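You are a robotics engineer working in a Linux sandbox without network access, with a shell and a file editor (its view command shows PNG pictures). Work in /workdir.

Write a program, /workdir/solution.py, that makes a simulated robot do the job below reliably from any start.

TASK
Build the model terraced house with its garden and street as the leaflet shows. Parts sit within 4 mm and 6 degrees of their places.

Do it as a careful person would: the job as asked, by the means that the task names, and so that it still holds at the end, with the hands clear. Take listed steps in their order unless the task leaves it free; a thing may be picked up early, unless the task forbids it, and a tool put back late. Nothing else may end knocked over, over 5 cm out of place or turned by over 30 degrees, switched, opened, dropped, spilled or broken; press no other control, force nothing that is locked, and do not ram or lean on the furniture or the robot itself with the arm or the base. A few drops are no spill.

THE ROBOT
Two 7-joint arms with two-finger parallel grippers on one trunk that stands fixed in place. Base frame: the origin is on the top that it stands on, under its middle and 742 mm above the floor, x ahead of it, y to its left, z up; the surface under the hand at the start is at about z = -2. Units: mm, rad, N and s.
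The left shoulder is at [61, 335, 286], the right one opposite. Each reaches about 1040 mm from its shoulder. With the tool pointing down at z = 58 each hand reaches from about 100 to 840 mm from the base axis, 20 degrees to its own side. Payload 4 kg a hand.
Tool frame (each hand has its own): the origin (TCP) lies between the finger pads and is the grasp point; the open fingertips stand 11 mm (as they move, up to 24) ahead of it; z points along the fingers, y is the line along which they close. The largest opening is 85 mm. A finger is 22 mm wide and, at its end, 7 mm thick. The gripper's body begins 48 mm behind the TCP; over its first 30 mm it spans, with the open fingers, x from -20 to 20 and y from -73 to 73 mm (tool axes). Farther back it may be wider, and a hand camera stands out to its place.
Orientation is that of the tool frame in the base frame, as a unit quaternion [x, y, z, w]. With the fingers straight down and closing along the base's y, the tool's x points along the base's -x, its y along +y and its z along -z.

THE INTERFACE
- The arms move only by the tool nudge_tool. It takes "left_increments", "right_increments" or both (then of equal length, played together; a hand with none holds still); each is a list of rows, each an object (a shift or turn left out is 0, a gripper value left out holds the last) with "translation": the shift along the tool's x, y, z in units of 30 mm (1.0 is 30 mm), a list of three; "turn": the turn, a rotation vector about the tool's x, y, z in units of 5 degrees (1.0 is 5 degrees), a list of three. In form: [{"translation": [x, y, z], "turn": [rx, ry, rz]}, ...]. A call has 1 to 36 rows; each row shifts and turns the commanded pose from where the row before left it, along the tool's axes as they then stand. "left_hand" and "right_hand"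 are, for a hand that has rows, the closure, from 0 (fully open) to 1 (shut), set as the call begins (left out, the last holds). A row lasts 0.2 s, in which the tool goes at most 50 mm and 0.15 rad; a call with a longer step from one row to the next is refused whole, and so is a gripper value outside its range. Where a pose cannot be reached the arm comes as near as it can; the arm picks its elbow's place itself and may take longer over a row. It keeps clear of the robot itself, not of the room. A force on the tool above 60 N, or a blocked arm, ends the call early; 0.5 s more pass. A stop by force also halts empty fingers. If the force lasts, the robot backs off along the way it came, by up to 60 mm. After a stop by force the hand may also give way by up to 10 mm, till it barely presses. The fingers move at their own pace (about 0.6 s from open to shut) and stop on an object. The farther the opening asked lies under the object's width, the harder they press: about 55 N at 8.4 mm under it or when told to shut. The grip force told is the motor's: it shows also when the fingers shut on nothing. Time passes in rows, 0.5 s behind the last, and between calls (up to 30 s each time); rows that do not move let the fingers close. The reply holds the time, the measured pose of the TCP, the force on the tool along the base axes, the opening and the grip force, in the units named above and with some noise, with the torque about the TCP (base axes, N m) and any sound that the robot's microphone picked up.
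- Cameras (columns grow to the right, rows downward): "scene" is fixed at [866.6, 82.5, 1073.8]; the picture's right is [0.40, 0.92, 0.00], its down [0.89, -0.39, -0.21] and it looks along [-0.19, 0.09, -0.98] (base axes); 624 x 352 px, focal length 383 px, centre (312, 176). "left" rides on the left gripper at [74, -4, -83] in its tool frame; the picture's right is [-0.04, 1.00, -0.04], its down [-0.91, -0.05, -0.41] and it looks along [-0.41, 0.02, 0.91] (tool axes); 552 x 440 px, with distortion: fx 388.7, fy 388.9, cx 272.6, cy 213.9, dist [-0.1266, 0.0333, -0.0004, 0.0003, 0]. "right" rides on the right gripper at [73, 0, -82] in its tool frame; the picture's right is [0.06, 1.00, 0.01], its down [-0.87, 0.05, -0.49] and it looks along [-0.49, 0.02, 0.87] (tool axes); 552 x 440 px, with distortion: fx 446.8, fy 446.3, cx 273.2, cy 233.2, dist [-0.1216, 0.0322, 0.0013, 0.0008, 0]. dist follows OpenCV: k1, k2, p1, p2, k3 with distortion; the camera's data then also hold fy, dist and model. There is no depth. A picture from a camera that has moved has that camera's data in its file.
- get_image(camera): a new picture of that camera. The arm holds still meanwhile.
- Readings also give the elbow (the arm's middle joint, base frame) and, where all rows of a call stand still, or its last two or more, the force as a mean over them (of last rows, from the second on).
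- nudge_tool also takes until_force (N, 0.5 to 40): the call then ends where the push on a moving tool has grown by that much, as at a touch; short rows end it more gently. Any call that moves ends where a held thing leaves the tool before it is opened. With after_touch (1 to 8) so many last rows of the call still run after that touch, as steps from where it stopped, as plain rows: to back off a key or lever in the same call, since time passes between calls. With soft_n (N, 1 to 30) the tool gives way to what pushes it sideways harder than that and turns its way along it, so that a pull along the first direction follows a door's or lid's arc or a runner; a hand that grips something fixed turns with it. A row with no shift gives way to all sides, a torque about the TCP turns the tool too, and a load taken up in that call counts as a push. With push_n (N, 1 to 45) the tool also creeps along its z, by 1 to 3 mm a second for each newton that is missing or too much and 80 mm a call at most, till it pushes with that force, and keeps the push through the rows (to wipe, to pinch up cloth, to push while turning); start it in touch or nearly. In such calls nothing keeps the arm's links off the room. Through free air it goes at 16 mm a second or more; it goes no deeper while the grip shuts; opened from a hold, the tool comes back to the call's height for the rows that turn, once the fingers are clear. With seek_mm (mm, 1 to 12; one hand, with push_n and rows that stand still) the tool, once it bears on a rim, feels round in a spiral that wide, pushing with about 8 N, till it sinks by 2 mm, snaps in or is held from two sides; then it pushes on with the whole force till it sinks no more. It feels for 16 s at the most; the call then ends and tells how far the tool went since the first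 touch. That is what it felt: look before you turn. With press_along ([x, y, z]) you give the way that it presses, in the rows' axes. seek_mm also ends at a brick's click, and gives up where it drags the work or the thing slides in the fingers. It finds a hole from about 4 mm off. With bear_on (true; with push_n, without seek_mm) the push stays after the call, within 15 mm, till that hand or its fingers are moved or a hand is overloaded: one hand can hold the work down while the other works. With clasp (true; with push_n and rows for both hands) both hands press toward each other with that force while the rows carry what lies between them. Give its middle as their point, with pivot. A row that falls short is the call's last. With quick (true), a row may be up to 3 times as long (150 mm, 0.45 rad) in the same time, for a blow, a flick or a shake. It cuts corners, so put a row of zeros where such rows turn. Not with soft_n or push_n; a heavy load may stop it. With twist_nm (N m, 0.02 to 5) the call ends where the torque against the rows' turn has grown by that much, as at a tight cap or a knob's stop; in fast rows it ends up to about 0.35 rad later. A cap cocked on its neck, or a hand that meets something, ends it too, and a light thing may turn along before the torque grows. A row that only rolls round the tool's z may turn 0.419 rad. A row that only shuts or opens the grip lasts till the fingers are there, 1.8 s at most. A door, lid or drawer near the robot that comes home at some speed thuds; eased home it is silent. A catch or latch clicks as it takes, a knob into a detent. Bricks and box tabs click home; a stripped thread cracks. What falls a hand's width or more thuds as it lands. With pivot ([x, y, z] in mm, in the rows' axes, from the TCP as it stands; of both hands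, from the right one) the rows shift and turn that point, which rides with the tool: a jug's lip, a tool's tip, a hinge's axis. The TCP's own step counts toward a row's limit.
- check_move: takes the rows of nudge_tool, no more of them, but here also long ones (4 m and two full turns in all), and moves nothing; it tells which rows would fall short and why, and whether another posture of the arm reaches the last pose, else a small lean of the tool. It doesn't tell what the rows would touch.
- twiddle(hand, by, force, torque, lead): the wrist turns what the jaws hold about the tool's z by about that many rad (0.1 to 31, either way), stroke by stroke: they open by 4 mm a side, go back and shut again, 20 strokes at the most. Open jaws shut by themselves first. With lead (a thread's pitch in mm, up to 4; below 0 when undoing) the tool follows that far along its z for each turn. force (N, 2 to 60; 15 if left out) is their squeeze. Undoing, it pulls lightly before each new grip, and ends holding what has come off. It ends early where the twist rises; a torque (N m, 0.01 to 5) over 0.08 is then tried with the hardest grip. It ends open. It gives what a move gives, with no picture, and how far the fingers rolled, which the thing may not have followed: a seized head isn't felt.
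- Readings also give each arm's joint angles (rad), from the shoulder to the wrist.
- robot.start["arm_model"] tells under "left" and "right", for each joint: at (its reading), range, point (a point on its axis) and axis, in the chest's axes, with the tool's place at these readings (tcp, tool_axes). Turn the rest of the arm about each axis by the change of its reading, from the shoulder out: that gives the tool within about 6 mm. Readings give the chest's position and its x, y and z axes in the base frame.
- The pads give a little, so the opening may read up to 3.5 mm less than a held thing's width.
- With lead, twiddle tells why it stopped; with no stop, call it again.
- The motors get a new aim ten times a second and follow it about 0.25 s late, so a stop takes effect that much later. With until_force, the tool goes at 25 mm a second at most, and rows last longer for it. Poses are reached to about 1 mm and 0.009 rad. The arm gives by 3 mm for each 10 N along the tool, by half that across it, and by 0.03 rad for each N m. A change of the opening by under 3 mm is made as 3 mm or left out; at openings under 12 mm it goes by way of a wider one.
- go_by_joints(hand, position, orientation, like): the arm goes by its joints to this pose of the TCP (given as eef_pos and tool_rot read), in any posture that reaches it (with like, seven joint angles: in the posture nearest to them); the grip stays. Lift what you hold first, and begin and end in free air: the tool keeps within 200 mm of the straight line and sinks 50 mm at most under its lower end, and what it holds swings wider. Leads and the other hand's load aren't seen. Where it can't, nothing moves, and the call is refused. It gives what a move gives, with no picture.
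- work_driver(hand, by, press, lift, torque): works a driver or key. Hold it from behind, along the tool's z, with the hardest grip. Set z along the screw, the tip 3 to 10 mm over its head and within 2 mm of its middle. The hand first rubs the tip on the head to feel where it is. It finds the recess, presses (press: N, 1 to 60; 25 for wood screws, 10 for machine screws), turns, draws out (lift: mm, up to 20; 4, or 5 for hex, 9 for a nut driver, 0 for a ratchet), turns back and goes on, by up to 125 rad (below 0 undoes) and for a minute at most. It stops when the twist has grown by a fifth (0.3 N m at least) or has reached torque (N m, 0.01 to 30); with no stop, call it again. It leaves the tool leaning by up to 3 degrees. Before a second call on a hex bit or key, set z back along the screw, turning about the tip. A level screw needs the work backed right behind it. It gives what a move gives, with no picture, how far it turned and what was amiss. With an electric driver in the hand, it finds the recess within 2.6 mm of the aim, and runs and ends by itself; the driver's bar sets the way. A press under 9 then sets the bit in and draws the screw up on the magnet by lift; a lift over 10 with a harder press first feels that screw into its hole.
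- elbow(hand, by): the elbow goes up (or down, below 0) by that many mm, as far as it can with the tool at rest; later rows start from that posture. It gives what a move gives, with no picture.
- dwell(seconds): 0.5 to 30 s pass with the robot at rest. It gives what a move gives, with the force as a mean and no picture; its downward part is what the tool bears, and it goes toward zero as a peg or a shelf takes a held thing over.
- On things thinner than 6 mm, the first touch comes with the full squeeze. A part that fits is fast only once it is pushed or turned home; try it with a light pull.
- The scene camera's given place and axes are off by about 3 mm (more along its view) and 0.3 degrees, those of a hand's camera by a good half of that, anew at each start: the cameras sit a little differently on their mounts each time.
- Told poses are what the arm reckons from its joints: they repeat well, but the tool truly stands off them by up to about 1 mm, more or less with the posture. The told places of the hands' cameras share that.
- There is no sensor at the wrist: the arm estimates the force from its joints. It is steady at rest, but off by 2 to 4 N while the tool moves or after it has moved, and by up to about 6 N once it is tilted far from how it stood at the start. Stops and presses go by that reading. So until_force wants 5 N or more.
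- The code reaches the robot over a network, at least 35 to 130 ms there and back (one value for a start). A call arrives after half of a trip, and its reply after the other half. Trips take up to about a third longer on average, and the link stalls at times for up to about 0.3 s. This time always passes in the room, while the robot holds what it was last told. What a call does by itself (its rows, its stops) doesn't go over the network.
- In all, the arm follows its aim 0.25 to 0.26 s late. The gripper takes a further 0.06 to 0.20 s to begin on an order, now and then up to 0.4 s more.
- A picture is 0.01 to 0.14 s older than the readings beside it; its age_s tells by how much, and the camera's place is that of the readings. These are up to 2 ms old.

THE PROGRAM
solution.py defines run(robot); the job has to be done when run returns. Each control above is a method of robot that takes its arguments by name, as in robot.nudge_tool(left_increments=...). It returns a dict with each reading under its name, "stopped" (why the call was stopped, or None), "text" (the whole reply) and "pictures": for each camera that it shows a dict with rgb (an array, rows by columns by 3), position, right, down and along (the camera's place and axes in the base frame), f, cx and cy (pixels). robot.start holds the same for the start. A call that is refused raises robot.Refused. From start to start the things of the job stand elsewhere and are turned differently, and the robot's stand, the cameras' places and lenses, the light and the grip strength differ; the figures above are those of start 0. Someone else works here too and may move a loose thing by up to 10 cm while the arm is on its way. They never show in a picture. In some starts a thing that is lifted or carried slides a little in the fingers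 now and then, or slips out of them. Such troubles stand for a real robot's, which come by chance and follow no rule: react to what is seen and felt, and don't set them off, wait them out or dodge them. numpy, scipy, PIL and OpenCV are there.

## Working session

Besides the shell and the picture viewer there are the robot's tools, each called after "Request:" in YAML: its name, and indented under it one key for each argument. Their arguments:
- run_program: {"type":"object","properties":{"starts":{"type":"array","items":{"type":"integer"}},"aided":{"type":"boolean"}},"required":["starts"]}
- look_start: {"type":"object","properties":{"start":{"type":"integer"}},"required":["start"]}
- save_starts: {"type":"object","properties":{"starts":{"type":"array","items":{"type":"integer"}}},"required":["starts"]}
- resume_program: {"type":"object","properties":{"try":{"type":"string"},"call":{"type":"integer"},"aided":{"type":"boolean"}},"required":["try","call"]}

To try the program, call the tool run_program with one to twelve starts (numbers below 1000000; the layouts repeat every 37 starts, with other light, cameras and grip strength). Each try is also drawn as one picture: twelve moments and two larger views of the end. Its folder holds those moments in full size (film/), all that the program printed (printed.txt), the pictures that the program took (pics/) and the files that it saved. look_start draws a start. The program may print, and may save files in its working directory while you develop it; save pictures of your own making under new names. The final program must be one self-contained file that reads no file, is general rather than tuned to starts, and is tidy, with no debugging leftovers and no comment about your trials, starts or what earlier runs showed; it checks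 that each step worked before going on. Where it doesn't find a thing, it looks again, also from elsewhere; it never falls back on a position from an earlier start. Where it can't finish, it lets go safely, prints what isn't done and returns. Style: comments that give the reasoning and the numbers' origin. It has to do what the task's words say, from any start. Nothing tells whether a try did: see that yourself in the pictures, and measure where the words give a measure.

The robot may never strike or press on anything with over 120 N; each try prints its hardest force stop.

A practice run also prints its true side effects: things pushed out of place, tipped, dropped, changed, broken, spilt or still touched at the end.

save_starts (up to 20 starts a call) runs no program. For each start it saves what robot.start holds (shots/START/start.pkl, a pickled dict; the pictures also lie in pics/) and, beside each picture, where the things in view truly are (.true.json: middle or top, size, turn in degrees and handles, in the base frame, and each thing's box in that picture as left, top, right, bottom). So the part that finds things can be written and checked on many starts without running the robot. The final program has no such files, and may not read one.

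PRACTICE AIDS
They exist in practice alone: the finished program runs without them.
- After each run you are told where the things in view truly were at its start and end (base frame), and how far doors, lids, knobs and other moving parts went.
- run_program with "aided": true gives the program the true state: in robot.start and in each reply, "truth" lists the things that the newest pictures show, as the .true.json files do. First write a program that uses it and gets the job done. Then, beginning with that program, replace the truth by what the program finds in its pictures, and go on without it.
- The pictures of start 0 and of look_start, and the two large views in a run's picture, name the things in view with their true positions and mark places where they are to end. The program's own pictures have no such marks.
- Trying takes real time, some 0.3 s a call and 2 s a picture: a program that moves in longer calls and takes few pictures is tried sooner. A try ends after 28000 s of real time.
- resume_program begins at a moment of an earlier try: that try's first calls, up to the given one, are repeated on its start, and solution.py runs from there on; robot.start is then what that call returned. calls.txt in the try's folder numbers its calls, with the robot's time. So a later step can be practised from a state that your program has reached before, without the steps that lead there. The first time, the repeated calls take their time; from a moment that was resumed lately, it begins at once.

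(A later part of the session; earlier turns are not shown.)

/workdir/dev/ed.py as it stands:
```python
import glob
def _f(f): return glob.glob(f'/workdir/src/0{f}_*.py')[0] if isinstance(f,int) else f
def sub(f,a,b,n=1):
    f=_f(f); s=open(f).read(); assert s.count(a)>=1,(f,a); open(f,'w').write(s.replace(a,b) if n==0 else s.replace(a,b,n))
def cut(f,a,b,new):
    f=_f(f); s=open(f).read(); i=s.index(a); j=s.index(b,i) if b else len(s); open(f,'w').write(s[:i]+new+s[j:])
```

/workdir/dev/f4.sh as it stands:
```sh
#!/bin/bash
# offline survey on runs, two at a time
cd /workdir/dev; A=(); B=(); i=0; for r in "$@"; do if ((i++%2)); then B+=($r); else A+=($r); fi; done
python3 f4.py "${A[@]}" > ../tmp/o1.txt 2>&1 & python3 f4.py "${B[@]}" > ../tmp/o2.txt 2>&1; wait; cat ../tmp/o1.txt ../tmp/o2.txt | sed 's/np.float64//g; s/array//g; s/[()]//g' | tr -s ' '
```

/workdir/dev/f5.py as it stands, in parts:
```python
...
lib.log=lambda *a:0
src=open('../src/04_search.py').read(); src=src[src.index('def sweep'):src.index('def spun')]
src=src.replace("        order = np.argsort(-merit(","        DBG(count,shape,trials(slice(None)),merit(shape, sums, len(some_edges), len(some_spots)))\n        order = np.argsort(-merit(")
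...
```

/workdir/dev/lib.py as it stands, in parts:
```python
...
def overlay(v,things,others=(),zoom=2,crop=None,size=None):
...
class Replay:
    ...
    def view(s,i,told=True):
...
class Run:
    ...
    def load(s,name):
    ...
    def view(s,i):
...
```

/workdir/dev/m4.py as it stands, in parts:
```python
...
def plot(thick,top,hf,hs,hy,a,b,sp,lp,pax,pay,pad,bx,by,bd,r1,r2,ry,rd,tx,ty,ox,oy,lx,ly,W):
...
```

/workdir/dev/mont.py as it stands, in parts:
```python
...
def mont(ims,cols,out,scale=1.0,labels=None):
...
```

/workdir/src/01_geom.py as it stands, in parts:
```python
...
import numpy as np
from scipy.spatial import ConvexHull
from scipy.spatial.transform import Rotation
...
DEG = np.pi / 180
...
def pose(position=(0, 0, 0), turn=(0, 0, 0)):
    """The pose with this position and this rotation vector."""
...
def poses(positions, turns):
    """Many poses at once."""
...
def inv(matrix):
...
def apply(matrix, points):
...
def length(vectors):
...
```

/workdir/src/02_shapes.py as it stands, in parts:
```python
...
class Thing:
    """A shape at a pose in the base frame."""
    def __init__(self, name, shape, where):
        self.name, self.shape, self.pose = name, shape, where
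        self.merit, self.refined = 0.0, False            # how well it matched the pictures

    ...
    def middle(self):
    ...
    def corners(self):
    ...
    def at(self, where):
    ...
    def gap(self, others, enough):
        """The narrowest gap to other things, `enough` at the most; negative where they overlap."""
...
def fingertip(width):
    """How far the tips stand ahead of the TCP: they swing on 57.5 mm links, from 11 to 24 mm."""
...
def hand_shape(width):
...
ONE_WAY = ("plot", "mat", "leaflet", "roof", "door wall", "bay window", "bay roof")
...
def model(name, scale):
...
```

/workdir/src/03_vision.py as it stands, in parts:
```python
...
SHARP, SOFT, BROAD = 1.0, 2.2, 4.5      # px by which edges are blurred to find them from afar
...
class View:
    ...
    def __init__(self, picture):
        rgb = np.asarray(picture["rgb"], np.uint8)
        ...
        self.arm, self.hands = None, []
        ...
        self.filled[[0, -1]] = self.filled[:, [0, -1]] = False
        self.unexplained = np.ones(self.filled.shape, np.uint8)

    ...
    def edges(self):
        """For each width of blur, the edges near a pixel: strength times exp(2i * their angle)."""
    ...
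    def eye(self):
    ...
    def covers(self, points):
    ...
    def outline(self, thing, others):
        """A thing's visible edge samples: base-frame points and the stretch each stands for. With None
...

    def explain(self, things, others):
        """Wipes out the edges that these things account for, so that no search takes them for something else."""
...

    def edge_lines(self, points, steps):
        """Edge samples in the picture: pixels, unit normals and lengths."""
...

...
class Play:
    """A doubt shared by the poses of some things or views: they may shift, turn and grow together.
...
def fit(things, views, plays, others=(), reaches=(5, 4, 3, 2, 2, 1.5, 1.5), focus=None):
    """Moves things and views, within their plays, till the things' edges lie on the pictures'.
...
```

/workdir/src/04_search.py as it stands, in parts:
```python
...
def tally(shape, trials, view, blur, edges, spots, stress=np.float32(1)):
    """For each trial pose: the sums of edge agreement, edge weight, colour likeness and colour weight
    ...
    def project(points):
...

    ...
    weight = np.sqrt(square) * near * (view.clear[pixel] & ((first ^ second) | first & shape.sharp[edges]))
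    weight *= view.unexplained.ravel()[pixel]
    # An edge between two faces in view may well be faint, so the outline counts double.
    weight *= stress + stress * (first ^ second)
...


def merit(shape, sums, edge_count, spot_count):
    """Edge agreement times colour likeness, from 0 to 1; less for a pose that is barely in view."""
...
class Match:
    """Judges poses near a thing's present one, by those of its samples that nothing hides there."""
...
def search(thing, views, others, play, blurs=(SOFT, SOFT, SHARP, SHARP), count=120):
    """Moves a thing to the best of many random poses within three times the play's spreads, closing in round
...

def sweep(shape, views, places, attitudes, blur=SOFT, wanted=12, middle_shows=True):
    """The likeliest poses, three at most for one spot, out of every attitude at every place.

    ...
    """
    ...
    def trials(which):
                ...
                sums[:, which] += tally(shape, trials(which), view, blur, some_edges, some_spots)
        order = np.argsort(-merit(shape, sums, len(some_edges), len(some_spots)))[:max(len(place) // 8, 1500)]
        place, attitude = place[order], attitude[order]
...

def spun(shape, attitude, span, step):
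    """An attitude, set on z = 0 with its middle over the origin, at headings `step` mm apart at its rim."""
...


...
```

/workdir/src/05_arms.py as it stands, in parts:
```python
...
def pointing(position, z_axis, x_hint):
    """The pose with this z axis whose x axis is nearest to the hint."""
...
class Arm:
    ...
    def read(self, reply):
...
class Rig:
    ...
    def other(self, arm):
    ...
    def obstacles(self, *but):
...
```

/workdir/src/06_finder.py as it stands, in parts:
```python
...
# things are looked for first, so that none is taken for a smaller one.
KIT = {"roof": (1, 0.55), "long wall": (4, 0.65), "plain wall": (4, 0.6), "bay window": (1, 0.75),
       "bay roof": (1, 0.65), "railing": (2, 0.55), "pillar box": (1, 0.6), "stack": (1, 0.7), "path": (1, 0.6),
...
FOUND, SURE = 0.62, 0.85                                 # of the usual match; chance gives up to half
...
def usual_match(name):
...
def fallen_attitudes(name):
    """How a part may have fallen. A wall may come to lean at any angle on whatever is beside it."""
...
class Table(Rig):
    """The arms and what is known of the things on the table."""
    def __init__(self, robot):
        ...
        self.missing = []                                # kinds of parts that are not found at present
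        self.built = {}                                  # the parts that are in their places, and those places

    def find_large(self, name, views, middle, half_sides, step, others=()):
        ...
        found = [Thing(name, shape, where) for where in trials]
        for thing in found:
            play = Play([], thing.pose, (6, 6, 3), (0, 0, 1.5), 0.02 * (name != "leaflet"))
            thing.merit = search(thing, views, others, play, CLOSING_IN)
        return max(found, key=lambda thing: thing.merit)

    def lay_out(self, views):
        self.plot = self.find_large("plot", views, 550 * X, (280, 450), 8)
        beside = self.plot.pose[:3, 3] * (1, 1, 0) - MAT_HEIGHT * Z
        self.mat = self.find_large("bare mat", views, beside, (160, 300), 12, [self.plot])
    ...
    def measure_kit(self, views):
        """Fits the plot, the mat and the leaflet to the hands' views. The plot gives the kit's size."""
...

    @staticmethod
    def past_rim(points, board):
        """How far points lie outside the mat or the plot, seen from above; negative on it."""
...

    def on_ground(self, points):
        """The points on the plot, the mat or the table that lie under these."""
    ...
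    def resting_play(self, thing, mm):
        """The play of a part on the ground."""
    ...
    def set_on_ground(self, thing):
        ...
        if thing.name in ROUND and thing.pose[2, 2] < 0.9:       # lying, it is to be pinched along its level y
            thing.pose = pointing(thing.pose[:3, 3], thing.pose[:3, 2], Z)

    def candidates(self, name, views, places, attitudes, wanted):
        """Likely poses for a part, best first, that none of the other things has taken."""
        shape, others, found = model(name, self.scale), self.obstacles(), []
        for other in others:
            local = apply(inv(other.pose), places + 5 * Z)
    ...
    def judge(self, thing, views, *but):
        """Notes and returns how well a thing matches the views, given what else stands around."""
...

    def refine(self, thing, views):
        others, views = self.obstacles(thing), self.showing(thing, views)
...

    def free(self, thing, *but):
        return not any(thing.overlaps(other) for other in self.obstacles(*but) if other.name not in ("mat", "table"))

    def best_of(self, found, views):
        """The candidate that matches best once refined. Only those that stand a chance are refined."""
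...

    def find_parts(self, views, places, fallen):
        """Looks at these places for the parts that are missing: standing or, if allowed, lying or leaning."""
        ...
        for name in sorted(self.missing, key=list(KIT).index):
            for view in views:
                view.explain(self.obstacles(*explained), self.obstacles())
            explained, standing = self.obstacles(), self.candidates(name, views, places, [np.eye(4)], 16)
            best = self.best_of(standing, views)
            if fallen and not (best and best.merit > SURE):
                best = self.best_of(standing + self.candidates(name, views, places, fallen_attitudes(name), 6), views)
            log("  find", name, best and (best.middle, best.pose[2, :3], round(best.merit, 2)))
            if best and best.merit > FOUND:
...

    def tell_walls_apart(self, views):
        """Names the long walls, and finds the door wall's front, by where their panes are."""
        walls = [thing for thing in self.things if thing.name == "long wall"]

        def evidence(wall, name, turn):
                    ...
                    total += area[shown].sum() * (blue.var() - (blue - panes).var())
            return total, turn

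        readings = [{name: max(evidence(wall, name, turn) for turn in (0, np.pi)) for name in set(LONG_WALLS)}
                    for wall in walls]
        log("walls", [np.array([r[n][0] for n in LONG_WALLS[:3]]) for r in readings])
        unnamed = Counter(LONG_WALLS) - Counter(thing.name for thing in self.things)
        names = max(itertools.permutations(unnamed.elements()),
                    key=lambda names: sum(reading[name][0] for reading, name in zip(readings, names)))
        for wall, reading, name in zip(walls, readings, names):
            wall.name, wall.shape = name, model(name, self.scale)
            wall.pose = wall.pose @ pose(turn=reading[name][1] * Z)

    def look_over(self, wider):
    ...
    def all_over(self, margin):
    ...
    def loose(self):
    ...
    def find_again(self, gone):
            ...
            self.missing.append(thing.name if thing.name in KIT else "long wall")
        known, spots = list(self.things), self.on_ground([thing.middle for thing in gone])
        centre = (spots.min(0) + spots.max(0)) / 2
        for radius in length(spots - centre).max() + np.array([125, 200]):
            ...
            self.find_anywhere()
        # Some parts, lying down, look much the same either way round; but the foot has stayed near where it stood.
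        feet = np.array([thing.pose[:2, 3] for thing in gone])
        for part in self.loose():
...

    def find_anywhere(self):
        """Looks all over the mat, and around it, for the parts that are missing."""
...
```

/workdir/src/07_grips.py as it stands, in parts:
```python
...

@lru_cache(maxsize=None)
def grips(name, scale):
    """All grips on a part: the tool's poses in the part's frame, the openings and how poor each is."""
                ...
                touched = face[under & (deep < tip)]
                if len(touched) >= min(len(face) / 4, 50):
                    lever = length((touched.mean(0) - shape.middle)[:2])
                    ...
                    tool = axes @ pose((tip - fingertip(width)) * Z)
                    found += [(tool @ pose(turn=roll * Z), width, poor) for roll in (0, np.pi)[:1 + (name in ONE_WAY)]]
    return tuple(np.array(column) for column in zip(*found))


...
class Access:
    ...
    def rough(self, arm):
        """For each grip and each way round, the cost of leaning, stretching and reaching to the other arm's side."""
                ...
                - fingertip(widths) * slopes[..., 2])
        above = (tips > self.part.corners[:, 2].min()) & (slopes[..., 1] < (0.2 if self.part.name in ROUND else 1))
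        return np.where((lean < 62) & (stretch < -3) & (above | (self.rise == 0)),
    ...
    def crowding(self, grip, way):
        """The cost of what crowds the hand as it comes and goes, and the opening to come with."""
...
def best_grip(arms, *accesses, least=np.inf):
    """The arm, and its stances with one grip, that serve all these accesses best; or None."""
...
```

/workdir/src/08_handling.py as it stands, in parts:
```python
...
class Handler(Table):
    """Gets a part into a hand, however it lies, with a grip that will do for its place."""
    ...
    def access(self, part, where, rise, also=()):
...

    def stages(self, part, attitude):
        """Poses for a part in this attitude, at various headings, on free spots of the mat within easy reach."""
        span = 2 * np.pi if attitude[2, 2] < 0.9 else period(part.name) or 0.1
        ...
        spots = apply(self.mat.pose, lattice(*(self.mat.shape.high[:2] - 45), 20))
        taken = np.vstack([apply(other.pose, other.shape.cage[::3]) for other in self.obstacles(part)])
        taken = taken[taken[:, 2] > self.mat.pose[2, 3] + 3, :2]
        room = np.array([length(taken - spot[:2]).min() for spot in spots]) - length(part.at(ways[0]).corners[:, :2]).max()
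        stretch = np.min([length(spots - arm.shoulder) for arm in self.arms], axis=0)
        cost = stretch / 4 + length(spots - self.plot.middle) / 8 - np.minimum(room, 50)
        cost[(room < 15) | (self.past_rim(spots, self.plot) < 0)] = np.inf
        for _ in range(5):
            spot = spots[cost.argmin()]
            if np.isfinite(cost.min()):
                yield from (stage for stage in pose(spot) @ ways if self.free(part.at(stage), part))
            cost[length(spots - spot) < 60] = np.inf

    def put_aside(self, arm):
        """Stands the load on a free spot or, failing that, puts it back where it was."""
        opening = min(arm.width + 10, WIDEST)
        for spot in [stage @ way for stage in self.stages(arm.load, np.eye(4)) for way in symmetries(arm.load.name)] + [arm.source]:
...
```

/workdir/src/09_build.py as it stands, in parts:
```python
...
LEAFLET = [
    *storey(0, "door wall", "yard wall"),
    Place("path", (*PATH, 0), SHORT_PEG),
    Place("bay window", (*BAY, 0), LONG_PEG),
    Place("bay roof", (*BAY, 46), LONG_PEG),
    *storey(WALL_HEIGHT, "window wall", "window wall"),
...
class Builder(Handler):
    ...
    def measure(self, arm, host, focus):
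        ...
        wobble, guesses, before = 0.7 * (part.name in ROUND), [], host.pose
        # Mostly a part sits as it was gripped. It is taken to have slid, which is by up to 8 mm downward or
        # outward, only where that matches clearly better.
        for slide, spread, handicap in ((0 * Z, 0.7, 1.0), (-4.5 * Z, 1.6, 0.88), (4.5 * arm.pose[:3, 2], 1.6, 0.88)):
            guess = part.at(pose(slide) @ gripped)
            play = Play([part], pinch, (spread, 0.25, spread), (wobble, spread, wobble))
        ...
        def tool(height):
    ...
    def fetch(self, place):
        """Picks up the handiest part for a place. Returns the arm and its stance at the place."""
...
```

```bash
cd /workdir/dev && cat > f6.py <<'E'
import lib
from lib import *
lib.log=print
src=open('../src/04_search.py').read(); src=src[src.index('def sweep'):src.index('def spun')]
src=src.replace("        order = np.argsort(-merit(","        DBG(count,shape,trials(slice(None)),merit(shape, sums, len(some_edges), len(some_spots)),sums)\n        order = np.argsort(-merit(")
exec(src,lib.__dict__)
P=np.array(list(map(float,sys.argv[2:4])))
def DBG(count,shape,T,m,sums):
    rank=np.argsort(np.argsort(-m)); mid=T[:,:3]@np.r_[shape.middle,1]
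    k=np.flatnonzero(length(mid[:,:2]-P)<10); j=k[m[k].argmax()] if len(k) else None
    print('  ',count,len(m),len(k),j is not None and (int(rank[j]),round(float(m[j]),2),sums[0,j]/sums[1,j],sums[2,j]/sums[3,j]),'top',round(m.max(),2),mid[m.argmax()])
lib.DBG=DBG
r=Run(sys.argv[1]); g=r.g; V=[r.view(i) for i in range(3,21)]; g.measure_kit(V); g.missing=['long wall']*4
c=g.candidates
def cand(*a):
    C=c(*a); print([(t.middle[:2].round().tolist(),round(float(t.merit),2)) for t in C[:6]]); return C
g.candidates=cand
g.find_parts(V,g.all_over(100),False)
E
python3 f6.py 022_start43 422 -191 | tail -10 & python3 f6.py 019_start39 478 -30 | tail -10; wait
```

```text
   16 954603 410 (407, 0.48, np.float64(0.5259898599219663), np.float64(0.9706863543677835)) top 0.74 [392.21  19.42  26.17]
   48 119325 53 (17, 0.5, np.float64(0.5471681059414168), np.float64(0.9736790960538355)) top 0.66 [ 491.98 -192.65   33.6 ]
   150 14915 38 (210, 0.43, np.float64(0.5105939033676399), np.float64(0.8956301186801314)) top 0.68 [ 491.98 -192.65   33.6 ]
[([492.0, -194.0], 0.68), ([608.0, -377.0], 0.51), ([533.0, -370.0], 0.46), ([719.0, 119.0], 0.43), ([699.0, -324.0], 0.39), ([703.0, -236.0], 0.36)]
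  find long wall (array([ 492.63, -194.02,   33.6 ]), array([0., 0., 1.]), np.float64(1.0))
   16 953291 410 (396, 0.48, np.float64(0.5259898599219663), np.float64(0.9706863543677835)) top 0.74 [392.21  19.42  26.17]
   48 119161 53 (12, 0.5, np.float64(0.5471681059414168), np.float64(0.9736790960538355)) top 0.6 [725.44 350.62  33.6 ]
   150 14895 38 (201, 0.43, np.float64(0.5105939033676399), np.float64(0.8956301186801314)) top 0.57 [ 698.96 -324.86   33.6 ]
[([608.0, -377.0], 0.51), ([533.0, -370.0], 0.46), ([719.0, 119.0], 0.43), ([699.0, -324.0], 0.39), ([703.0, -236.0], 0.36), ([727.0, 383.0], 0.35)]
  find long wall (array([ 607.79, -377.24,   32.81]), array([0., 0., 1.]), np.float64(0.74))
   16 888615 741 (8, 0.59, np.float64(0.6523777853074905), np.float64(0.936400951016401)) top 0.73 [542.39 -32.08  37.48]
   48 111076 159 (4, 0.63, np.float64(0.7110676365966045), np.float64(0.9125633068831422)) top 0.74 [542.16 -28.09  37.48]
   150 13884 35 (5, 0.59, np.float64(0.6908673369547853), np.float64(0.8733634280448335)) top 0.76 [542.16 -28.09  37.48]
[([542.0, -29.0], 0.71), ([580.0, -204.0], 0.51), ([597.0, -304.0], 0.45), ([735.0, 109.0], 0.37), ([761.0, -228.0], 0.37), ([755.0, -34.0], 0.37)]
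  find long wall (array([541.77, -29.28,  37.05]), array([0., 0., 1.]), np.float64(1.06))
   16 887718 741 (3, 0.59, np.float64(0.6523777853074905), np.float64(0.936400951016401)) top 0.63 [ 771.41 -319.29   30.4 ]
   48 110964 160 (1, 0.63, np.float64(0.7110676365966045), np.float64(0.9125633068831422)) top 0.64 [ 580.54 -206.16   37.48]
   150 13870 35 (1, 0.59, np.float64(0.6908673369547853), np.float64(0.8733634280448335)) top 0.59 [477.57 -19.82  37.48]
[([580.0, -204.0], 0.51), ([597.0, -304.0], 0.45), ([744.0, -45.0], 0.38), ([735.0, 109.0], 0.37), ([761.0, -228.0], 0.37), ([755.0, -34.0], 0.37)]
  find long wall (array([ 580.32, -204.35,   37.59]), array([0., 0., 1.]), np.float64(0.74))
```

```bash
cd /workdir/dev && python3 - <<'E' &&
from ed import *
sub(6,'''            explained, standing = self.obstacles(), self.candidates(name, views, places, [np.eye(4)], 16)
            best = self.best_of(standing, views)
            if fallen and not (best and best.merit > SURE):
                best = self.best_of(standing + self.candidates(name, views, places, fallen_attitudes(name), 6), views)
''','''            explained, best = self.obstacles(), None
            for attitudes, wanted in [([np.eye(4)], 10), ([np.eye(4)], 90), (fallen_attitudes(name), 8)][:2 + fallen]:
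                if not (best and best.merit > SURE):
                    best = self.best_of(self.candidates(name, views, places, attitudes, wanted), views, best)
''')
cut(6,'''        for thing in found:
            thing.merit = search(thing, self.showing''','''    @staticmethod
    def showing''','''        for thing in found:
            # A long part matches fairly well all along its length, so that way is searched most widely.
            sliding = (shape.high - shape.low) * 0.1 * (np.abs(thing.pose[2, :3]) < 0.3)
            for play in (Play([], thing.pose, sliding, 0), self.resting_play(thing, 2)):
                thing.merit = search(thing, self.showing(thing, views), others, play, (SOFT,) * 3, 50) / usual_match(name)
        return sorted(found, key=lambda thing: -thing.merit)

''')
cut(6,'''    def refine(self, thing, views):''','''    def free(''','')
cut(6,'''    def best_of(self''','''    def find_parts''','''    def best_of(self, candidates, views, best):
        """The candidate that matches best once refined, if it beats the best so far. Only those that stand a
        chance are refined."""
        for thing in [thing for thing in candidates if self.free(thing)][:12]:
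            if best and thing.merit < best.merit - 0.15:
                break
            search(thing, self.showing(thing, views), self.obstacles(), self.resting_play(thing, 1.5))
            fit([thing], self.showing(thing, views), [self.resting_play(thing, 1.5)], self.obstacles(), (3, 2, 2))
            if self.judge(thing, views) > (best.merit if best else 0) and self.free(thing):
                best = thing
        return best

''')
sub(2,'''        self.merit, self.refined = 0.0, False            # how well it matched the pictures''','''        self.merit = 0.0                                 # how well it matched the pictures''')
E
grep -n "refine" ../src/*.py; ./f4.sh 022_start43 022_start37 022_start41 022_start42 019_start38 019_start39 019_start40
```

```text
../src/06_finder.py:157:        """The candidate that matches best once refined, if it beats the best so far. Only those that stand a
../src/06_finder.py:158:        chance are refined."""
Still running in the background as job /tmp/bash_jobs.1000/f6833fec2dd5 (pid 7089).
```

```bash
cd /workdir && awk -F'[][ ]' '$2>=467 && $2<=512' runs/022_start43/log.txt | tr -s ' ' | sed 's/\[ /[/g' | cut -c1-230; awk '$1>=484 && $1<=494' runs/022_start43/moves.txt | tr -s ' ' | sed 's/q \[[^]]*\]//' | cut -c1-250
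```

```text
[467 650s] review door wall 1.0 1.07 [-0.1 0.41 0.49] 100
[467 650s] plan right [421.77 -191.22 33.38] w 4 tip [-10.27 0. 45.4 ] cost 0.01 0.28 z [-0.01 -0.09 -1. ]
[472 657s] hover 101 1.19 [0.19 0.55 0. ] [-0. -0. 0.14]
[475 663s] shut 4.0 4.0 [0.36 0.11 -0.45]
[480 677s] watch -3.54 [-361.6 0. 146.1]
[483 678s] measure 102 part [-0.59 -1.01 -5.14] [-0.14 0.02 0. ] host [0.93 -1.02 -0.26] 0.04 side [0.16 -0.92 -0.1 ] g [0.56 0.52 0.57] m [0.54 0.07 0.57 0.53]
[486 680s] measure 104 part [-0.59 -0.97 -4.93] [-0.37 0.05 -0. ] host [-0.21 -0.04 -0.11] -0.01 side [0.46 -0.96 0.43] g [0.47 0.56 0.53] m [0.53 0.06 0.58 0.53]
[486 680s] off [0.48 0.29 0.33] [-0.01 -0.07 -0.17]
[488 687s] lower 133.2 left 78.2 [-2.9 0.4 0.1] [-0.7 0. ]
[489 689s] lower 78.2 left 73.7 [0.2 0. 0.8] [0.3 -0.4]
[491 694s] lower 73.7 left 28.4 [0.5 0.2 -2.2] [0.1 -0.6]
[492 697s] lower 28.4 left 11.2 [0.2 -1.9 1.9] [0. 0.7]
[493 699s] lower 11.2 left 11.1 [0.2 0. 0.4] [0. -0.1]
[497 706s] measure 106 part [-0.4 -0.75 -0.9 ] [-0.1 0.01 0. ] host [0.85 0.14 0.08] -0.2 side [0.58 -0.85 0.48] g [0.63 0.58 0.6 ] m [0.45 0.04 0.58 0.53]
[500 708s] measure 108 part [-0.53 -1.02 -5.01] [-0.13 0.02 -0. ] host [-0.17 -0.33 -0.11] 0.07 side [0.49 -1.22 0.35] g [0.55 0.56 0.57] m [0.56 0.05 0.57 0.54]
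[503 710s] measure 110 part [-0.57 -0.93 -0.89] [-0.29 0.04 -0. ] host [-0.04 0.21 0.04] -0.01 side [0.45 -0.92 0.41] g [0.6 0.59 0.57] m [0.44 0.04 0.58 0.52]
[504 712s] off [-0.06 0.14 -0.08] [-0.17 0.01 -0.03]
[507 719s] lower 132.8 left 55.1 [0.2 0.7 1.2] [-0.1 0.1]
[509 724s] lower 55.1 left 14.9 [0.5 -0.6 0.5] [0.1 0.1]
[510 725s] lower 14.9 left 14.9 [0.4 0.2 0.8] [0. -0.1]
484 680.4 nudge r 3 {'until_force': 8} [526.4, 30.9, 220.6] F [0.9, 0.5, 0.6] w 4.0 63.3  
487 684.5 nudge r 12 {'until_force': 6} [526.4, 31.3, 191.9] F [1.0, 1.0, 1.0] w 4.0 64.0  
488 687.0 nudge r 12 {'until_force': 6} [525.7, 30.9, 165.6] F [-2.0, 0.9, 0.7] w 4.0 63.2  stopped in row 10 (right hand): the force on the tool changed by as much as was asked; the commanded pose now lies on the row's line, as far along as the tool
489 689.1 nudge r 12 {'until_force': 6} [526.0, 30.5, 161.1] F [-1.8, 0.9, 1.5] w 4.0 63.4  stopped in row 7 (right hand): the force on the tool changed by as much as was asked; the commanded pose now lies on the row's line, as far along as the tool 
490 692.1 nudge r 12 {'until_force': 6} [526.0, 30.9, 133.4] F [-2.1, 3.0, 1.0] w 4.0 63.7  
491 694.1 nudge r 12 {'until_force': 6} [526.1, 29.9, 115.8] F [-1.3, 1.1, -0.7] w 4.0 63.4  stopped in row 7 (right hand): the force on the tool changed by as much as was asked; the commanded pose now lies on the row's line, as far along as the tool
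492 697.0 nudge r 12 {'until_force': 6} [526.1, 30.6, 98.6] F [-1.1, -0.8, 1.2] w 4.0 63.3  stopped in row 12 (right hand): the force on the tool changed by as much as was asked; the commanded pose now lies on the row's line, as far along as the tool
493 698.6 nudge r 12 {'until_force': 6} [526.1, 30.5, 98.5] F [-0.9, -0.8, 1.6] w 4.0 63.7  stopped in row 5 (right hand): the force on the tool changed by as much as was asked; the commanded pose now lies on the row's line, as far along as the tool 
494 704.5 nudge r 26 {} [527.1, 30.0, 226.4] F [-0.9, -0.7, -0.1] w 4.0 63.9  
```

```bash
cd /workdir/dev && cat /tmp/bash_jobs.1000/f6833fec2dd5/stdout | tail -n +3; python3 sn.py 022_start43 102 110
```

```text
022_start43 80s [] [] false: {'long wall': 0.47, 'plain wall': 0.9}
022_start41 89s [] ['railing', [692., 334., 16.], 0.86] false: {}
019_start38 76s [] [] false: {'long wall': 0.71, 'plain wall': 0.68}
019_start40 83s [] [] false: {'long wall': 0.57, 'plain wall': 0.64}
{'roof': 1.03, 1.31, 'long wall': 0.99, 1.16, 'plain wall': 1.07, 1.18, 'bay window': 0.98, 1.07, 'bay roof': 0.97, 1.11, 'railing': 0.86, 1.15, 'pillar box': 0.92, 1.17, 'stack': 0.96, 1.13, 'path': 1.03, 1.14, 'tree': 1.07, 1.34, 'lamp': 0.99, 1.38, 'pot': 1.04, 1.28}
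022_start37 81s [] [] false: {'long wall': 0.47}
022_start42 94s [] [] false: {'long wall': 0.8, 'plain wall': 0.96}
019_start39 88s [] ['path', [538., 629., 4.], 0.76] false: {'long wall': 0.55, 'plain wall': 0.52}
{'roof': 1.12, 1.17, 'long wall': 0.99, 1.14, 'plain wall': 1.03, 1.18, 'bay window': 1.02, 1.09, 'bay roof': 1.07, 1.16, 'railing': 0.98, 1.09, 'pillar box': 1.0, 1.09, 'stack': 1.01, 1.11, 'path': 0.76, 1.2, 'tree': 1.23, 1.35, 'lamp': 1.32, 1.52, 'pot': 1.04, 1.24}
```

View /workdir/tmp/a.png

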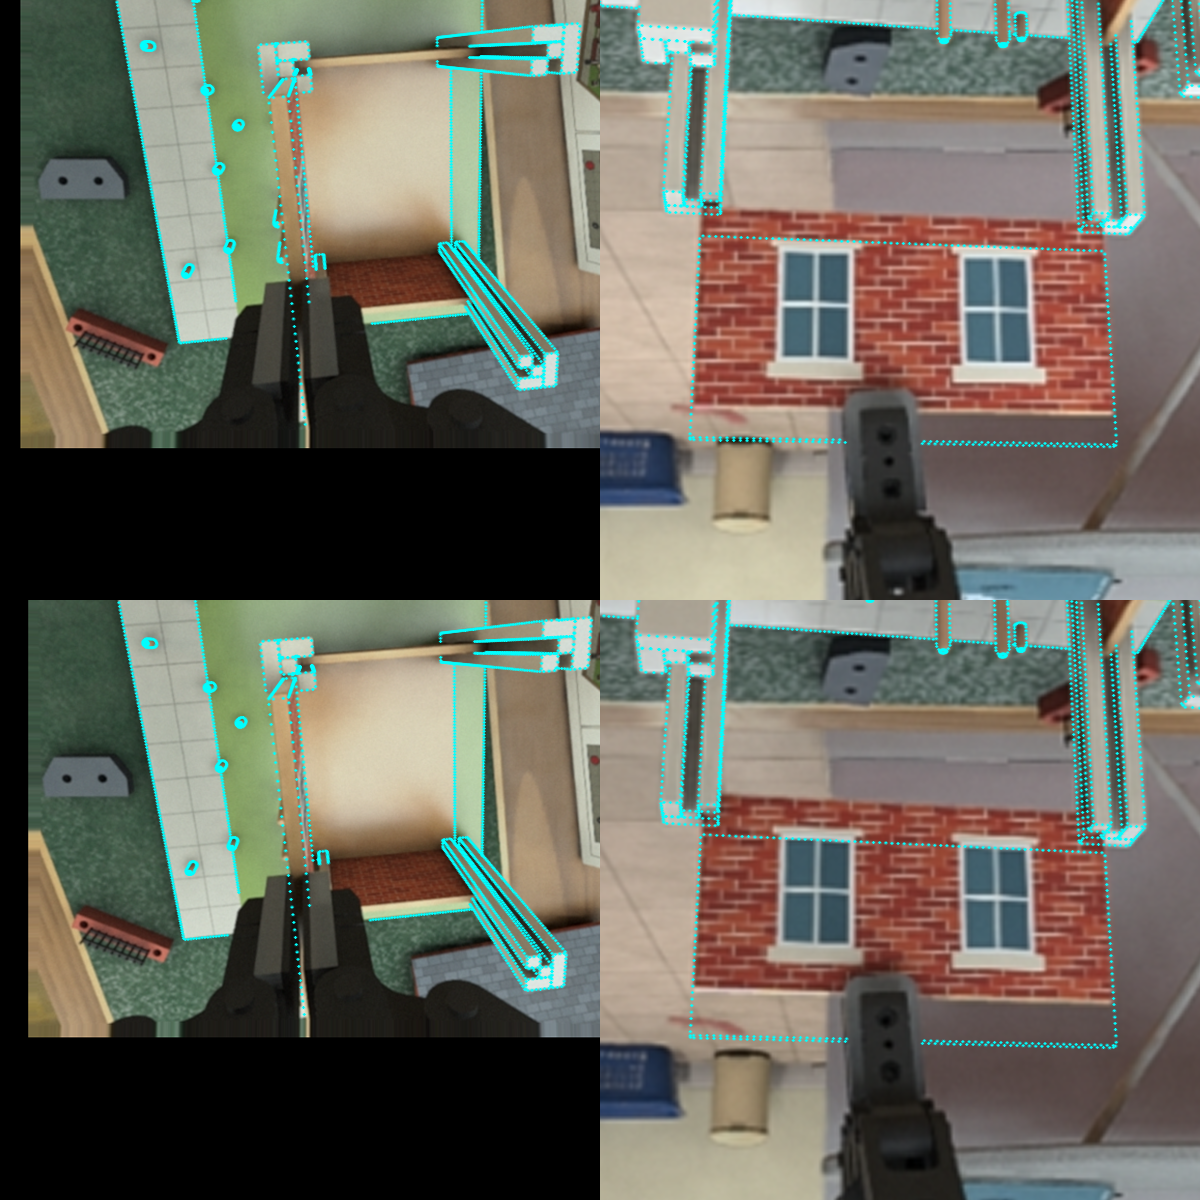

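```bash
cd /workdir/dev && cat > f7.py <<'E'
# best false wall candidates, with the found world loaded
import lib
from lib import *
lib.log=lambda *a:0
ims=[]
for run in sys.argv[1:]:
    r=Run(run); g=r.g; V=[r.view(i) for i in range(3,21)]; g.measure_kit(V)
    g.things+=[Thing(n,model(n,g.scale),p) for n,p in pickle.load(open(f'../tmp/s{run}.pkl','rb'))[0][4:]]
    for v in V: v.explain(g.things,g.things)
    for name in ('plain wall','long wall'):
        b=g.best_of(g.candidates(name,V,g.on_ground(g.all_over(100)),[np.eye(4)],90),V,None)
        S=g.showing(b,V); m=Match(b,S,g.things); s=sum(tally(b.shape,b.pose[None],v,SHARP,*k) for v,*k in m.samples)[:,0]
        print(run,name,b.middle,b.pose[2,:3],round(b.merit,2),s,0.04/300*m.counts[0]*2,0.04/300*m.counts[1]/2,flush=True)
        ims+=[overlay(v,[b],g.things,crop=b,size=300) for v in S[:4]]
mont(ims,4,'/workdir/tmp/a.png')
E
python3 f7.py 022_start43 022_start42
```

```text
022_start43 plain wall [ 698.22 -341.66   25.66] [-0.08 -0.07  0.99] 0.9 [0.36 0.52 0.24 0.25] 0.08533333333333334 0.02
022_start43 long wall [722.16 124.71  24.53] [-0.02 -0.06  1.  ] 0.47 [0.95 4.15 0.32 0.32] 0.10666666666666667 0.02
022_start42 plain wall [410.49  71.64  33.05] [0.01 0.02 1.  ] 0.96 [1.68 2.59 0.29 0.31] 0.08533333333333334 0.02
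022_start42 long wall [415.96 120.87  34.1 ] [0.04 0.02 1.  ] 0.8 [2.57 4.53 0.42 0.46] 0.10666666666666667 0.02
```

View /workdir/tmp/a.png

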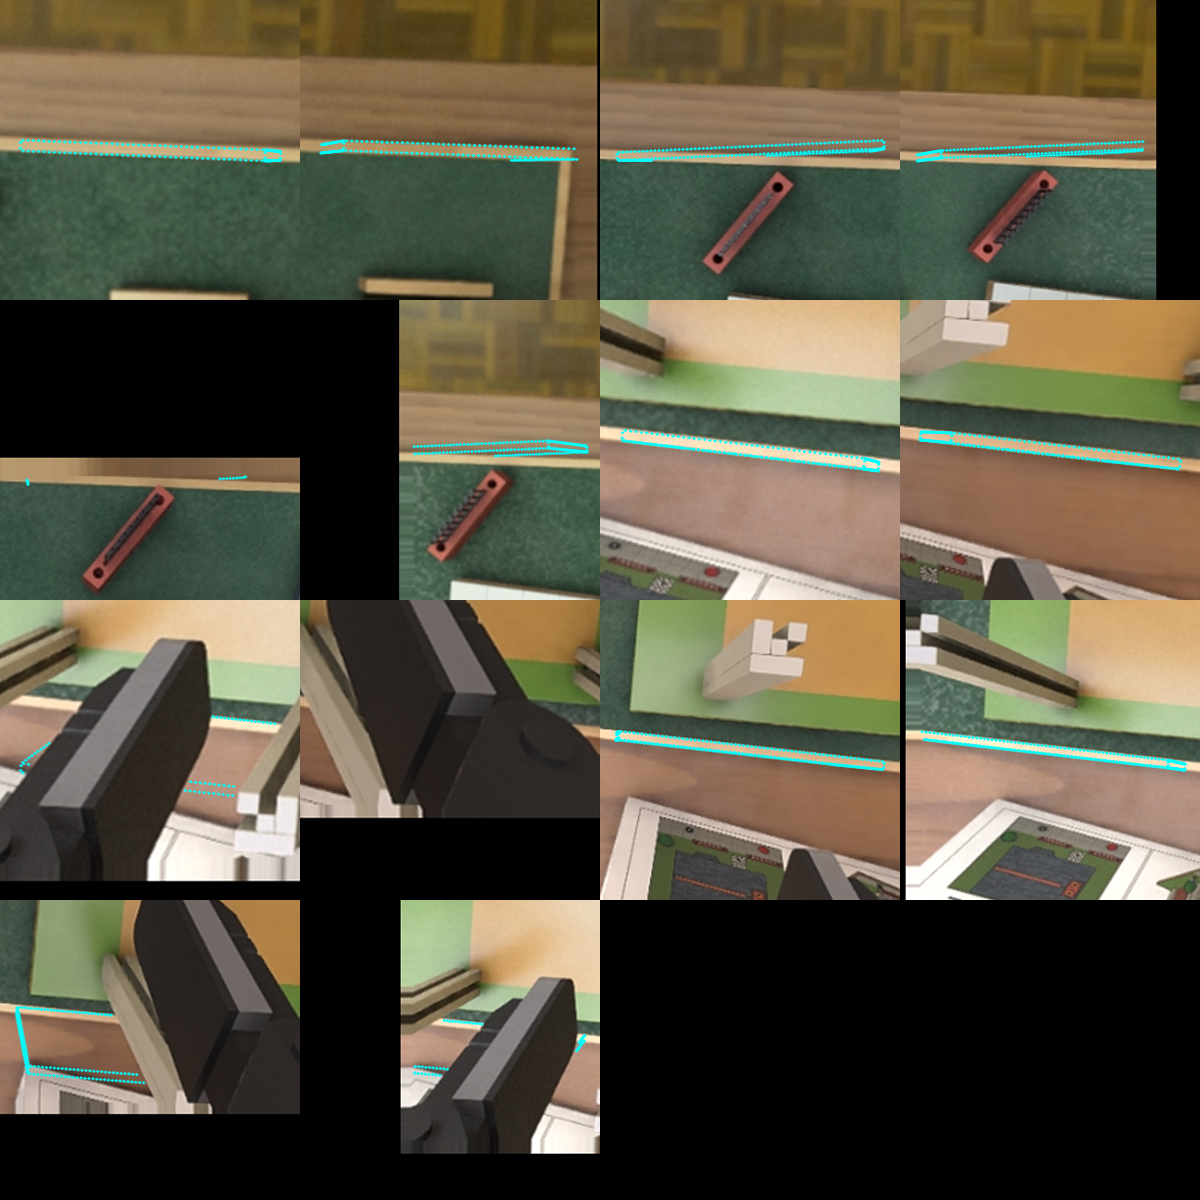

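```bash
cd /workdir/dev && python3 - <<'E' &&
from ed import *
cut(3,'''    def explain(self''','''    def edge_lines''','''    def explain(self, thing, others):
        """Wipes out the edges that a thing accounts for, so that no search takes them for something else."""
        if self.covers(apply(thing.pose, thing.shape.points)).any():
            seen = thing.at(thing.pose)
            fit([seen], [self], [Play([seen], pose(seen.middle), (2, 2, 0), 0)], others, (5, 3))
            points, steps = self.outline(seen, others)
            ends = self.project(np.stack([points - steps / 2, points + steps / 2], 1))[0]
            cv2.polylines(self.unexplained, list(ends.round().astype(np.int32)), False, 0, 4)
            self.__dict__.pop("edges", None)

''')
sub(3,'''np.ones(self.filled.shape, np.uint8)''','''np.ones(self.filled.shape, np.float32)''')
sub(4,'''    weight *= view.unexplained.ravel()[pixel]
''','''    weight *= np.maximum(view.unexplained.ravel()[pixel], 0.25)    # where another edge lies, little can be told
''')
sub(6,'''            for view in views:
                view.explain(self.obstacles(*explained), self.obstacles())
''','''            for view, thing in itertools.product(views, self.obstacles(*explained)):
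                view.explain(thing, self.obstacles(thing))
''')
sub(9,'''        # Mostly a part sits as it was gripped. It is taken to have slid, which is by up to 8 mm downward or
        # outward, only where that matches clearly better.
        for slide, spread, handicap in ((0 * Z, 0.7, 1.0), (-4.5 * Z, 1.6, 0.88), (4.5 * arm.pose[:3, 2], 1.6, 0.88)):
''','''        # Mostly a part sits as it was gripped. It is taken to have slid, downward or outward, only where that
        # matches clearly better.
        slides = [(mm * way, 1.6, handicap) for mm, handicap in ((4.5, 0.88), (11, 0.8)) for way in (-Z, arm.pose[:3, 2])]
        for slide, spread, handicap in [(0 * Z, 0.7, 1.0), *slides]:
''')
E
timeout 570 ./f4.sh 022_start43 022_start42 019_start38 022_start41
```

```text
022_start43 74s [] [] false: {'long wall': 0.44, 'plain wall': 0.43}
019_start38 75s [] [] false: {}
{'roof': 1.1, 1.1, 'long wall': 0.98, 1.12, 'plain wall': 1.02, 1.15, 'bay window': 1.01, 1.06, 'bay roof': 1.04, 1.11, 'railing': 0.95, 1.09, 'pillar box': 1.13, 1.15, 'stack': 0.96, 1.13, 'path': 1.03, 1.04, 'tree': 1.03, 1.23, 'lamp': 1.11, 1.19, 'pot': 1.13, 1.28}
022_start42 90s [] [] false: {'long wall': 0.5, 'plain wall': 0.47}
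022_start41 96s [] ['railing', [692., 334., 16.], 0.84] false: {}
{'roof': 1.17, 1.3, 'long wall': 0.97, 1.13, 'plain wall': 1.02, 1.13, 'bay window': 0.97, 1.09, 'bay roof': 1.11, 1.16, 'railing': 0.84, 1.04, 'pillar box': 1.0, 1.18, 'stack': 1.05, 1.11, 'path': 1.08, 1.2, 'tree': 1.24, 1.25, 'lamp': 1.37, 1.52, 'pot': 1.21, 1.25}
```

```bash
cd /workdir/dev && cat > f8.py <<'E'
import lib
from lib import *
lib.log=lambda *a:0
def show(r,V):
    g=r.g; w=[t for t in g.things if t.name=='door wall'][0]
    up=pose(2*w.shape.middle,np.pi*Y); bk=pose(turn=np.pi*Z)
    print(r.dir[-11:],np.array([g.judge(w.at(w.pose@k),V,w) for k in (np.eye(4),bk,up,up@bk)]),flush=True)
for run in '022_start43 022_start37 022_start41 022_start42 019_start38 019_start39 019_start40'.split():
    r=Run(run); g=r.g; V=[r.view(i) for i in range(3,21)]; g.measure_kit(V)
    g.things+=[Thing(n,model(n,g.scale),p) for n,p in pickle.load(open(f'../tmp/s{run}.pkl','rb'))[0][4:]]
    show(r,V)
for run,i in (('022_start37',63),('022_start41',71),('022_start42',76)):
    r=Run(run); V=[r.view(k) for k in range(i-5,i+1)]; show(r,V)
E
python3 f8.py
```

```text
022_start43 [1.1  0.79 1.1  0.7 ]
022_start37 [1.07 0.66 1.04 0.63]
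022_start41 [0.94 0.71 0.92 0.64]
022_start42 [1.04 0.76 1.03 0.69]
019_start38 [1.07 0.84 1.02 0.78]
019_start39 [1.18 0.89 1.07 0.85]
019_start40 [1.1  0.91 1.07 0.87]
022_start37 [1.25 0.11 1.14 0.1 ]
022_start41 [1.33 0.64 1.33 0.64]
022_start42 [1.25 0.67 1.25 0.68]
```

```bash
cd /workdir/dev && python3 - <<'E' &&
from ed import *
sub(7,'''                if len(touched) >= min(len(face) / 4, 50):''','''                if len(touched) >= min(len(face) / 4, 50 - 22 * axis[2]):''')
sub(7,'''                    found += [(tool @ pose(turn=roll * Z), width, poor) for roll in (0, np.pi)[:1 + (name in ONE_WAY)]]
    return tuple''','''                    found.append((tool, width, poor))
                    # Friction holds a fallen wall by its edges even if the pads are somewhat askew to it.
                    for skew in np.array([-20, -10, 10, 20]) * DEG if axis[2] and abs(along[1]) > 0.7 else ():
                        sunk = np.sign(along[1]) * width / 2 * abs(np.sin(skew)) * Y
                        found.append((pose(shape.middle, skew * X) @ pose(sunk - shape.middle) @ tool,
                                      (high - low) @ (0, abs(np.sin(skew)), np.cos(skew)), poor + 4 * abs(skew)))
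    found += [(tool @ pose(turn=np.pi * Z), width, poor) for tool, width, poor in found if name in ONE_WAY]
    return tuple''')
# foot prior before naming
sub(6,'''        self.built = {}  ''','''        self.feet = []                                   # where those last stood
        self.built = {}  ''')
sub(6,'''            thing.pose = pointing(thing.pose[:3, 3], thing.pose[:3, 2], Z)
''','''            thing.pose = pointing(thing.pose[:3, 3], thing.pose[:3, 2], Z)
        # Some parts, lying down, look much the same either way round; but the foot has stayed near where it stood.
        if self.feet and thing.name.endswith(("wall", "pot", "stack", "bay window")):
            thing.pose = min(thing.pose, thing.pose @ pose(2 * thing.shape.middle, np.pi * Y),
                             key=lambda way: length(self.feet - way[:2, 3]).min() + 2 * way[2, 3])
''')
cut(6,'''        # Some parts, lying down, look much the same either way round; but the foot has stayed near where it stood.
        feet =''','''    def find_anywhere''','\n')
sub(6,'''        known, spots = list(self.things), self.on_ground([thing.middle for thing in gone])
''','''        self.feet, spots = [thing.pose[:2, 3] for thing in gone], self.on_ground([thing.middle for thing in gone])
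''')
sub(6,'''        """Names the long walls, and finds the door wall's front, by where their panes are."""''','''        """Names the long walls by where their panes are, and finds the door wall's front."""''')
sub(6,'''            return total, turn
''','''            return total
''')
sub(6,'''np.array([r[n][0] for n''','''np.array([r[n] for n''')
sub(6,'''sum(reading[name][0] for''','''sum(reading[name] for''')
sub(6,'''        for wall, reading, name in zip(walls, readings, names):
            wall.name, wall.shape = name, model(name, self.scale)
            wall.pose = wall.pose @ pose(turn=reading[name][1] * Z)
''','''        for wall, name in zip(walls, names):
            wall.name, wall.shape = name, model(name, self.scale)
            wall.pose = max(wall.pose, wall.pose @ pose(turn=np.pi * Z), key=lambda way: self.judge(wall.at(way), views, wall))
''')
E
cat > p4.py <<'E'
# python3 p4.py RUN:CALL[:name]... : does fetch find a plan from that step dump?
import lib
from lib import *
class Done(Exception): pass
def tk(self,arm,part,st):
    t=inv(st.hold); print('   TAKE',part.name,arm.side,'w',round(st.width,1),'open',round(st.opening),'tip',apply(t,fingertip(st.width)*Z),'z',st.tool[:3,2],'skew',round(np.arcsin(min(abs(t[1,1]),1))/DEG)); raise Done
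Handler.take=tk; Table.review=lambda *a,**k:True
for a in sys.argv[1:]:
    run,c=a.split(':'); r=Run(run); r.load('step_'+c); g=r.g; place=[p for p in LEAFLET if p not in g.built.values()][0]
    t0=time.time(); print(a,place.name)
    try: g.fetch(place)
    except (Done,Mishap) as e: print('  ',repr(e),round(time.time()-t0))
E
python3 p4.py 022_start37:302 022_start41:333 > ../tmp/o1.txt & python3 p4.py 022_start42:366 022_start42:918 022_start42:972; wait; cat ../tmp/o1.txt
```

```text
022_start42:366 door wall
   Mishap('no hand can bring the door wall to its place') 1
022_start42:918 plain wall
   Mishap('no hand can bring the plain wall to its place') 1
022_start42:972 plain wall
   Mishap('no hand can bring the plain wall to its place') 1
022_start37:302 door wall
 handover right 9.7 1.28 [ 69.61 -16.05  32.19] [-6.76 -0.   70.55] [ 0.17 -0.7  -0.7 ]
   TAKE door wall right w 64.4 open 80 tip [69.61  1.99 32.19] z [-0.01  0.   -1.  ] skew 0
   Done() 2
022_start41:333 door wall
   Mishap('no hand can bring the door wall to its place') 1
```

```bash
cd /workdir/dev && cat > p5.py <<'E'
import lib
from lib import *
for a in sys.argv[1:]:
    run,c=a.split(':'); r=Run(run); r.load('step_'+c); g=r.g; place=[p for p in LEAFLET if p not in g.built.values()][0]
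    part=[p for p in g.loose() if p.name==place.name][0]; A=g.access(part,part.pose,30); pl=best_grip(g.arms,A)
    print(a,part.middle,part.pose[2,:3],'gap',round(part.gap(g.obstacles(part),5),1),'grips',len(A.grips),'rough',[int(np.isfinite(A.rough(m)).sum()) for m in g.arms],'pick',pl and round(pl.cost,2),'stages',len(list(g.stages(part,np.eye(4)))),len(list(g.stages(part,pose(-part.pose[:3,3])@part.pose))))
    why=Counter()
    for k,w in zip(*np.nonzero(np.isfinite(np.minimum(*[A.rough(m) for m in g.arms])))):
        shut=Thing('hand',hand_shape(round(A.widths[k]+1)),A.tools[k,w])
        b=tuple(sorted({o.name for o in A.others if shut.gap([o],1)<0.7}))+(('self',) if shut.gap([part],0)<-0.3 else ())
        why[b or ('ok' if np.isfinite(A.crowding(k,w)[0]) else 'way in')]+=1
    print('   ',why.most_common(8))
E
python3 p5.py 022_start37:302 022_start41:333 > ../tmp/o1.txt & python3 p5.py 022_start42:366 022_start42:972; wait; cat ../tmp/o1.txt
```

```text
022_start42:366 [ 361.28 -137.49    3.8 ] [ 0.    0.99 -0.14] gap 0.0 grips 13440 rough [62, 62] pick None stages 0 0
    [(('table',), 62)]
022_start42:972 [ 604.84 -305.29   15.86] [ 0.    0.96 -0.28] gap -1.9 grips 6252 rough [0, 62] pick None stages 8 16
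    [(('mat',), 62)]
022_start37:302 [521.88 -33.97  19.54] [ 0.   -1.    0.01] gap -0.8 grips 13496 rough [80, 80] pick 8.47 stages 0 0
    [(('window wall', 'yard wall'), 62), (('yard wall',), 16), ('ok', 2)]
022_start41:333 [560.83 -53.1   13.84] [ 0.  1. -0.] gap -1.0 grips 13144 rough [82, 82] pick None stages 0 0
    [(('window wall',), 82)]
```

```bash
cd /workdir/dev && python3 - <<'E' &&
from ed import *
cut(7,'''                    # Friction holds a fallen''','''    found += [(tool @ pose(turn=np.pi''','''                    if axis[2] and round(angle / DEG) % 15 == 0 and abs(along[1]) > 0.7:
                        found += askew(shape, tool, poor)
''')
sub(7,'''@lru_cache(maxsize=None)
def grips(''','''def askew(wall, tool, poor):
    """Kin of a grip on a wall's top edge and foot, for a wall that has fallen awkwardly: friction holds it even
    if the pads are askew to it by some 20 degrees, or reach only half way down the edges."""
    for skew, shallower in itertools.product(np.arange(-20, 21, 5) * DEG, (0, 1)):
        sunk = np.sign(tool[1, 2]) * (wall.middle[2] * abs(np.sin(skew)) - shallower) * Y
        yield (pose(wall.middle, skew * X) @ pose(sunk - wall.middle) @ tool,
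               (wall.high - wall.low) @ (0, abs(np.sin(skew)), np.cos(skew)), poor + 4 * abs(skew) + 0.6 * shallower)


@lru_cache(maxsize=None)
def grips(''')
sub(7,'''        above = (tips > self.part.corners[:, 2].min()) & (slopes''','''        floor = self.part.corners[:, 2].min() - 17 * (self.part.pose[2, 2] < 0.9)    # it may have fallen on the mat's bars
        above = (tips > floor) & (slopes''')
cut(8,'''        taken = np.vstack([apply(other.pose, other.shape.cage[::3])''','''    def put_aside''','''        taken = np.vstack([apply(other.pose, other.shape.cage[::3]) for other in self.obstacles(part)])
        taken, spots = KDTree(taken[taken[:, 2] > self.mat.pose[2, 3] + 3, :2]), spots[self.past_rim(spots, self.plot) > 0]
        stages = poses(spots, np.zeros(3))[:, None] @ ways
        outline = stages[..., None, :2, :] @ np.insert(part.shape.cage[::8], 3, 1, axis=1)[..., None]
        room = taken.query(outline[..., 0])[0].min(-1)
        stretch = np.min([length(spots - arm.shoulder) for arm in self.arms], axis=0)
        cost = stretch / 4 + length(spots - self.plot.middle) / 8 - 2 * np.minimum(room.max(1), 40)
        cost[(room.max(1) < 15) | (length(spots - shunned) < 130)] = np.inf
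        for _ in range(6):
            best = cost.argmin()
            if np.isfinite(cost[best]):
                yield from (stage for stage in stages[best, room[best] >= 15] if self.free(part.at(stage), part))
            cost[length(spots - spots[best]) < 60] = np.inf

''')
sub(8,'''    def stages(self, part, attitude):
        """Poses for a part in this attitude, at various headings, on free spots of the mat within easy reach."""''','''    def stages(self, part, attitude, shunned=0):
        """Poses for a part in this attitude, at various headings, on free spots of the mat: within easy reach,
        and away from a point to be shunned."""''')
sub(1,'import ConvexHull','import ConvexHull, KDTree')
E
python3 p5.py 022_start37:302 022_start41:333 > ../tmp/o1.txt & python3 p5.py 022_start42:366 022_start42:972; wait; cat ../tmp/o1.txt;  python3 p4.py 022_start37:302 022_start41:333 > ../tmp/o1.txt & python3 p4.py 022_start42:366 022_start42:918 022_start42:972; wait; cat ../tmp/o1.txt
```

```text
python3.13: can't open file '/workdir/p5.py': [Errno 2] No such file or directory
cat: ../tmp/o1.txt: No such file or directory
python3.13: can't open file '/workdir/p4.py': [Errno 2] No such file or directory
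python3.13: can't open file '/workdir/p4.py': [Errno 2] No such file or directory
```

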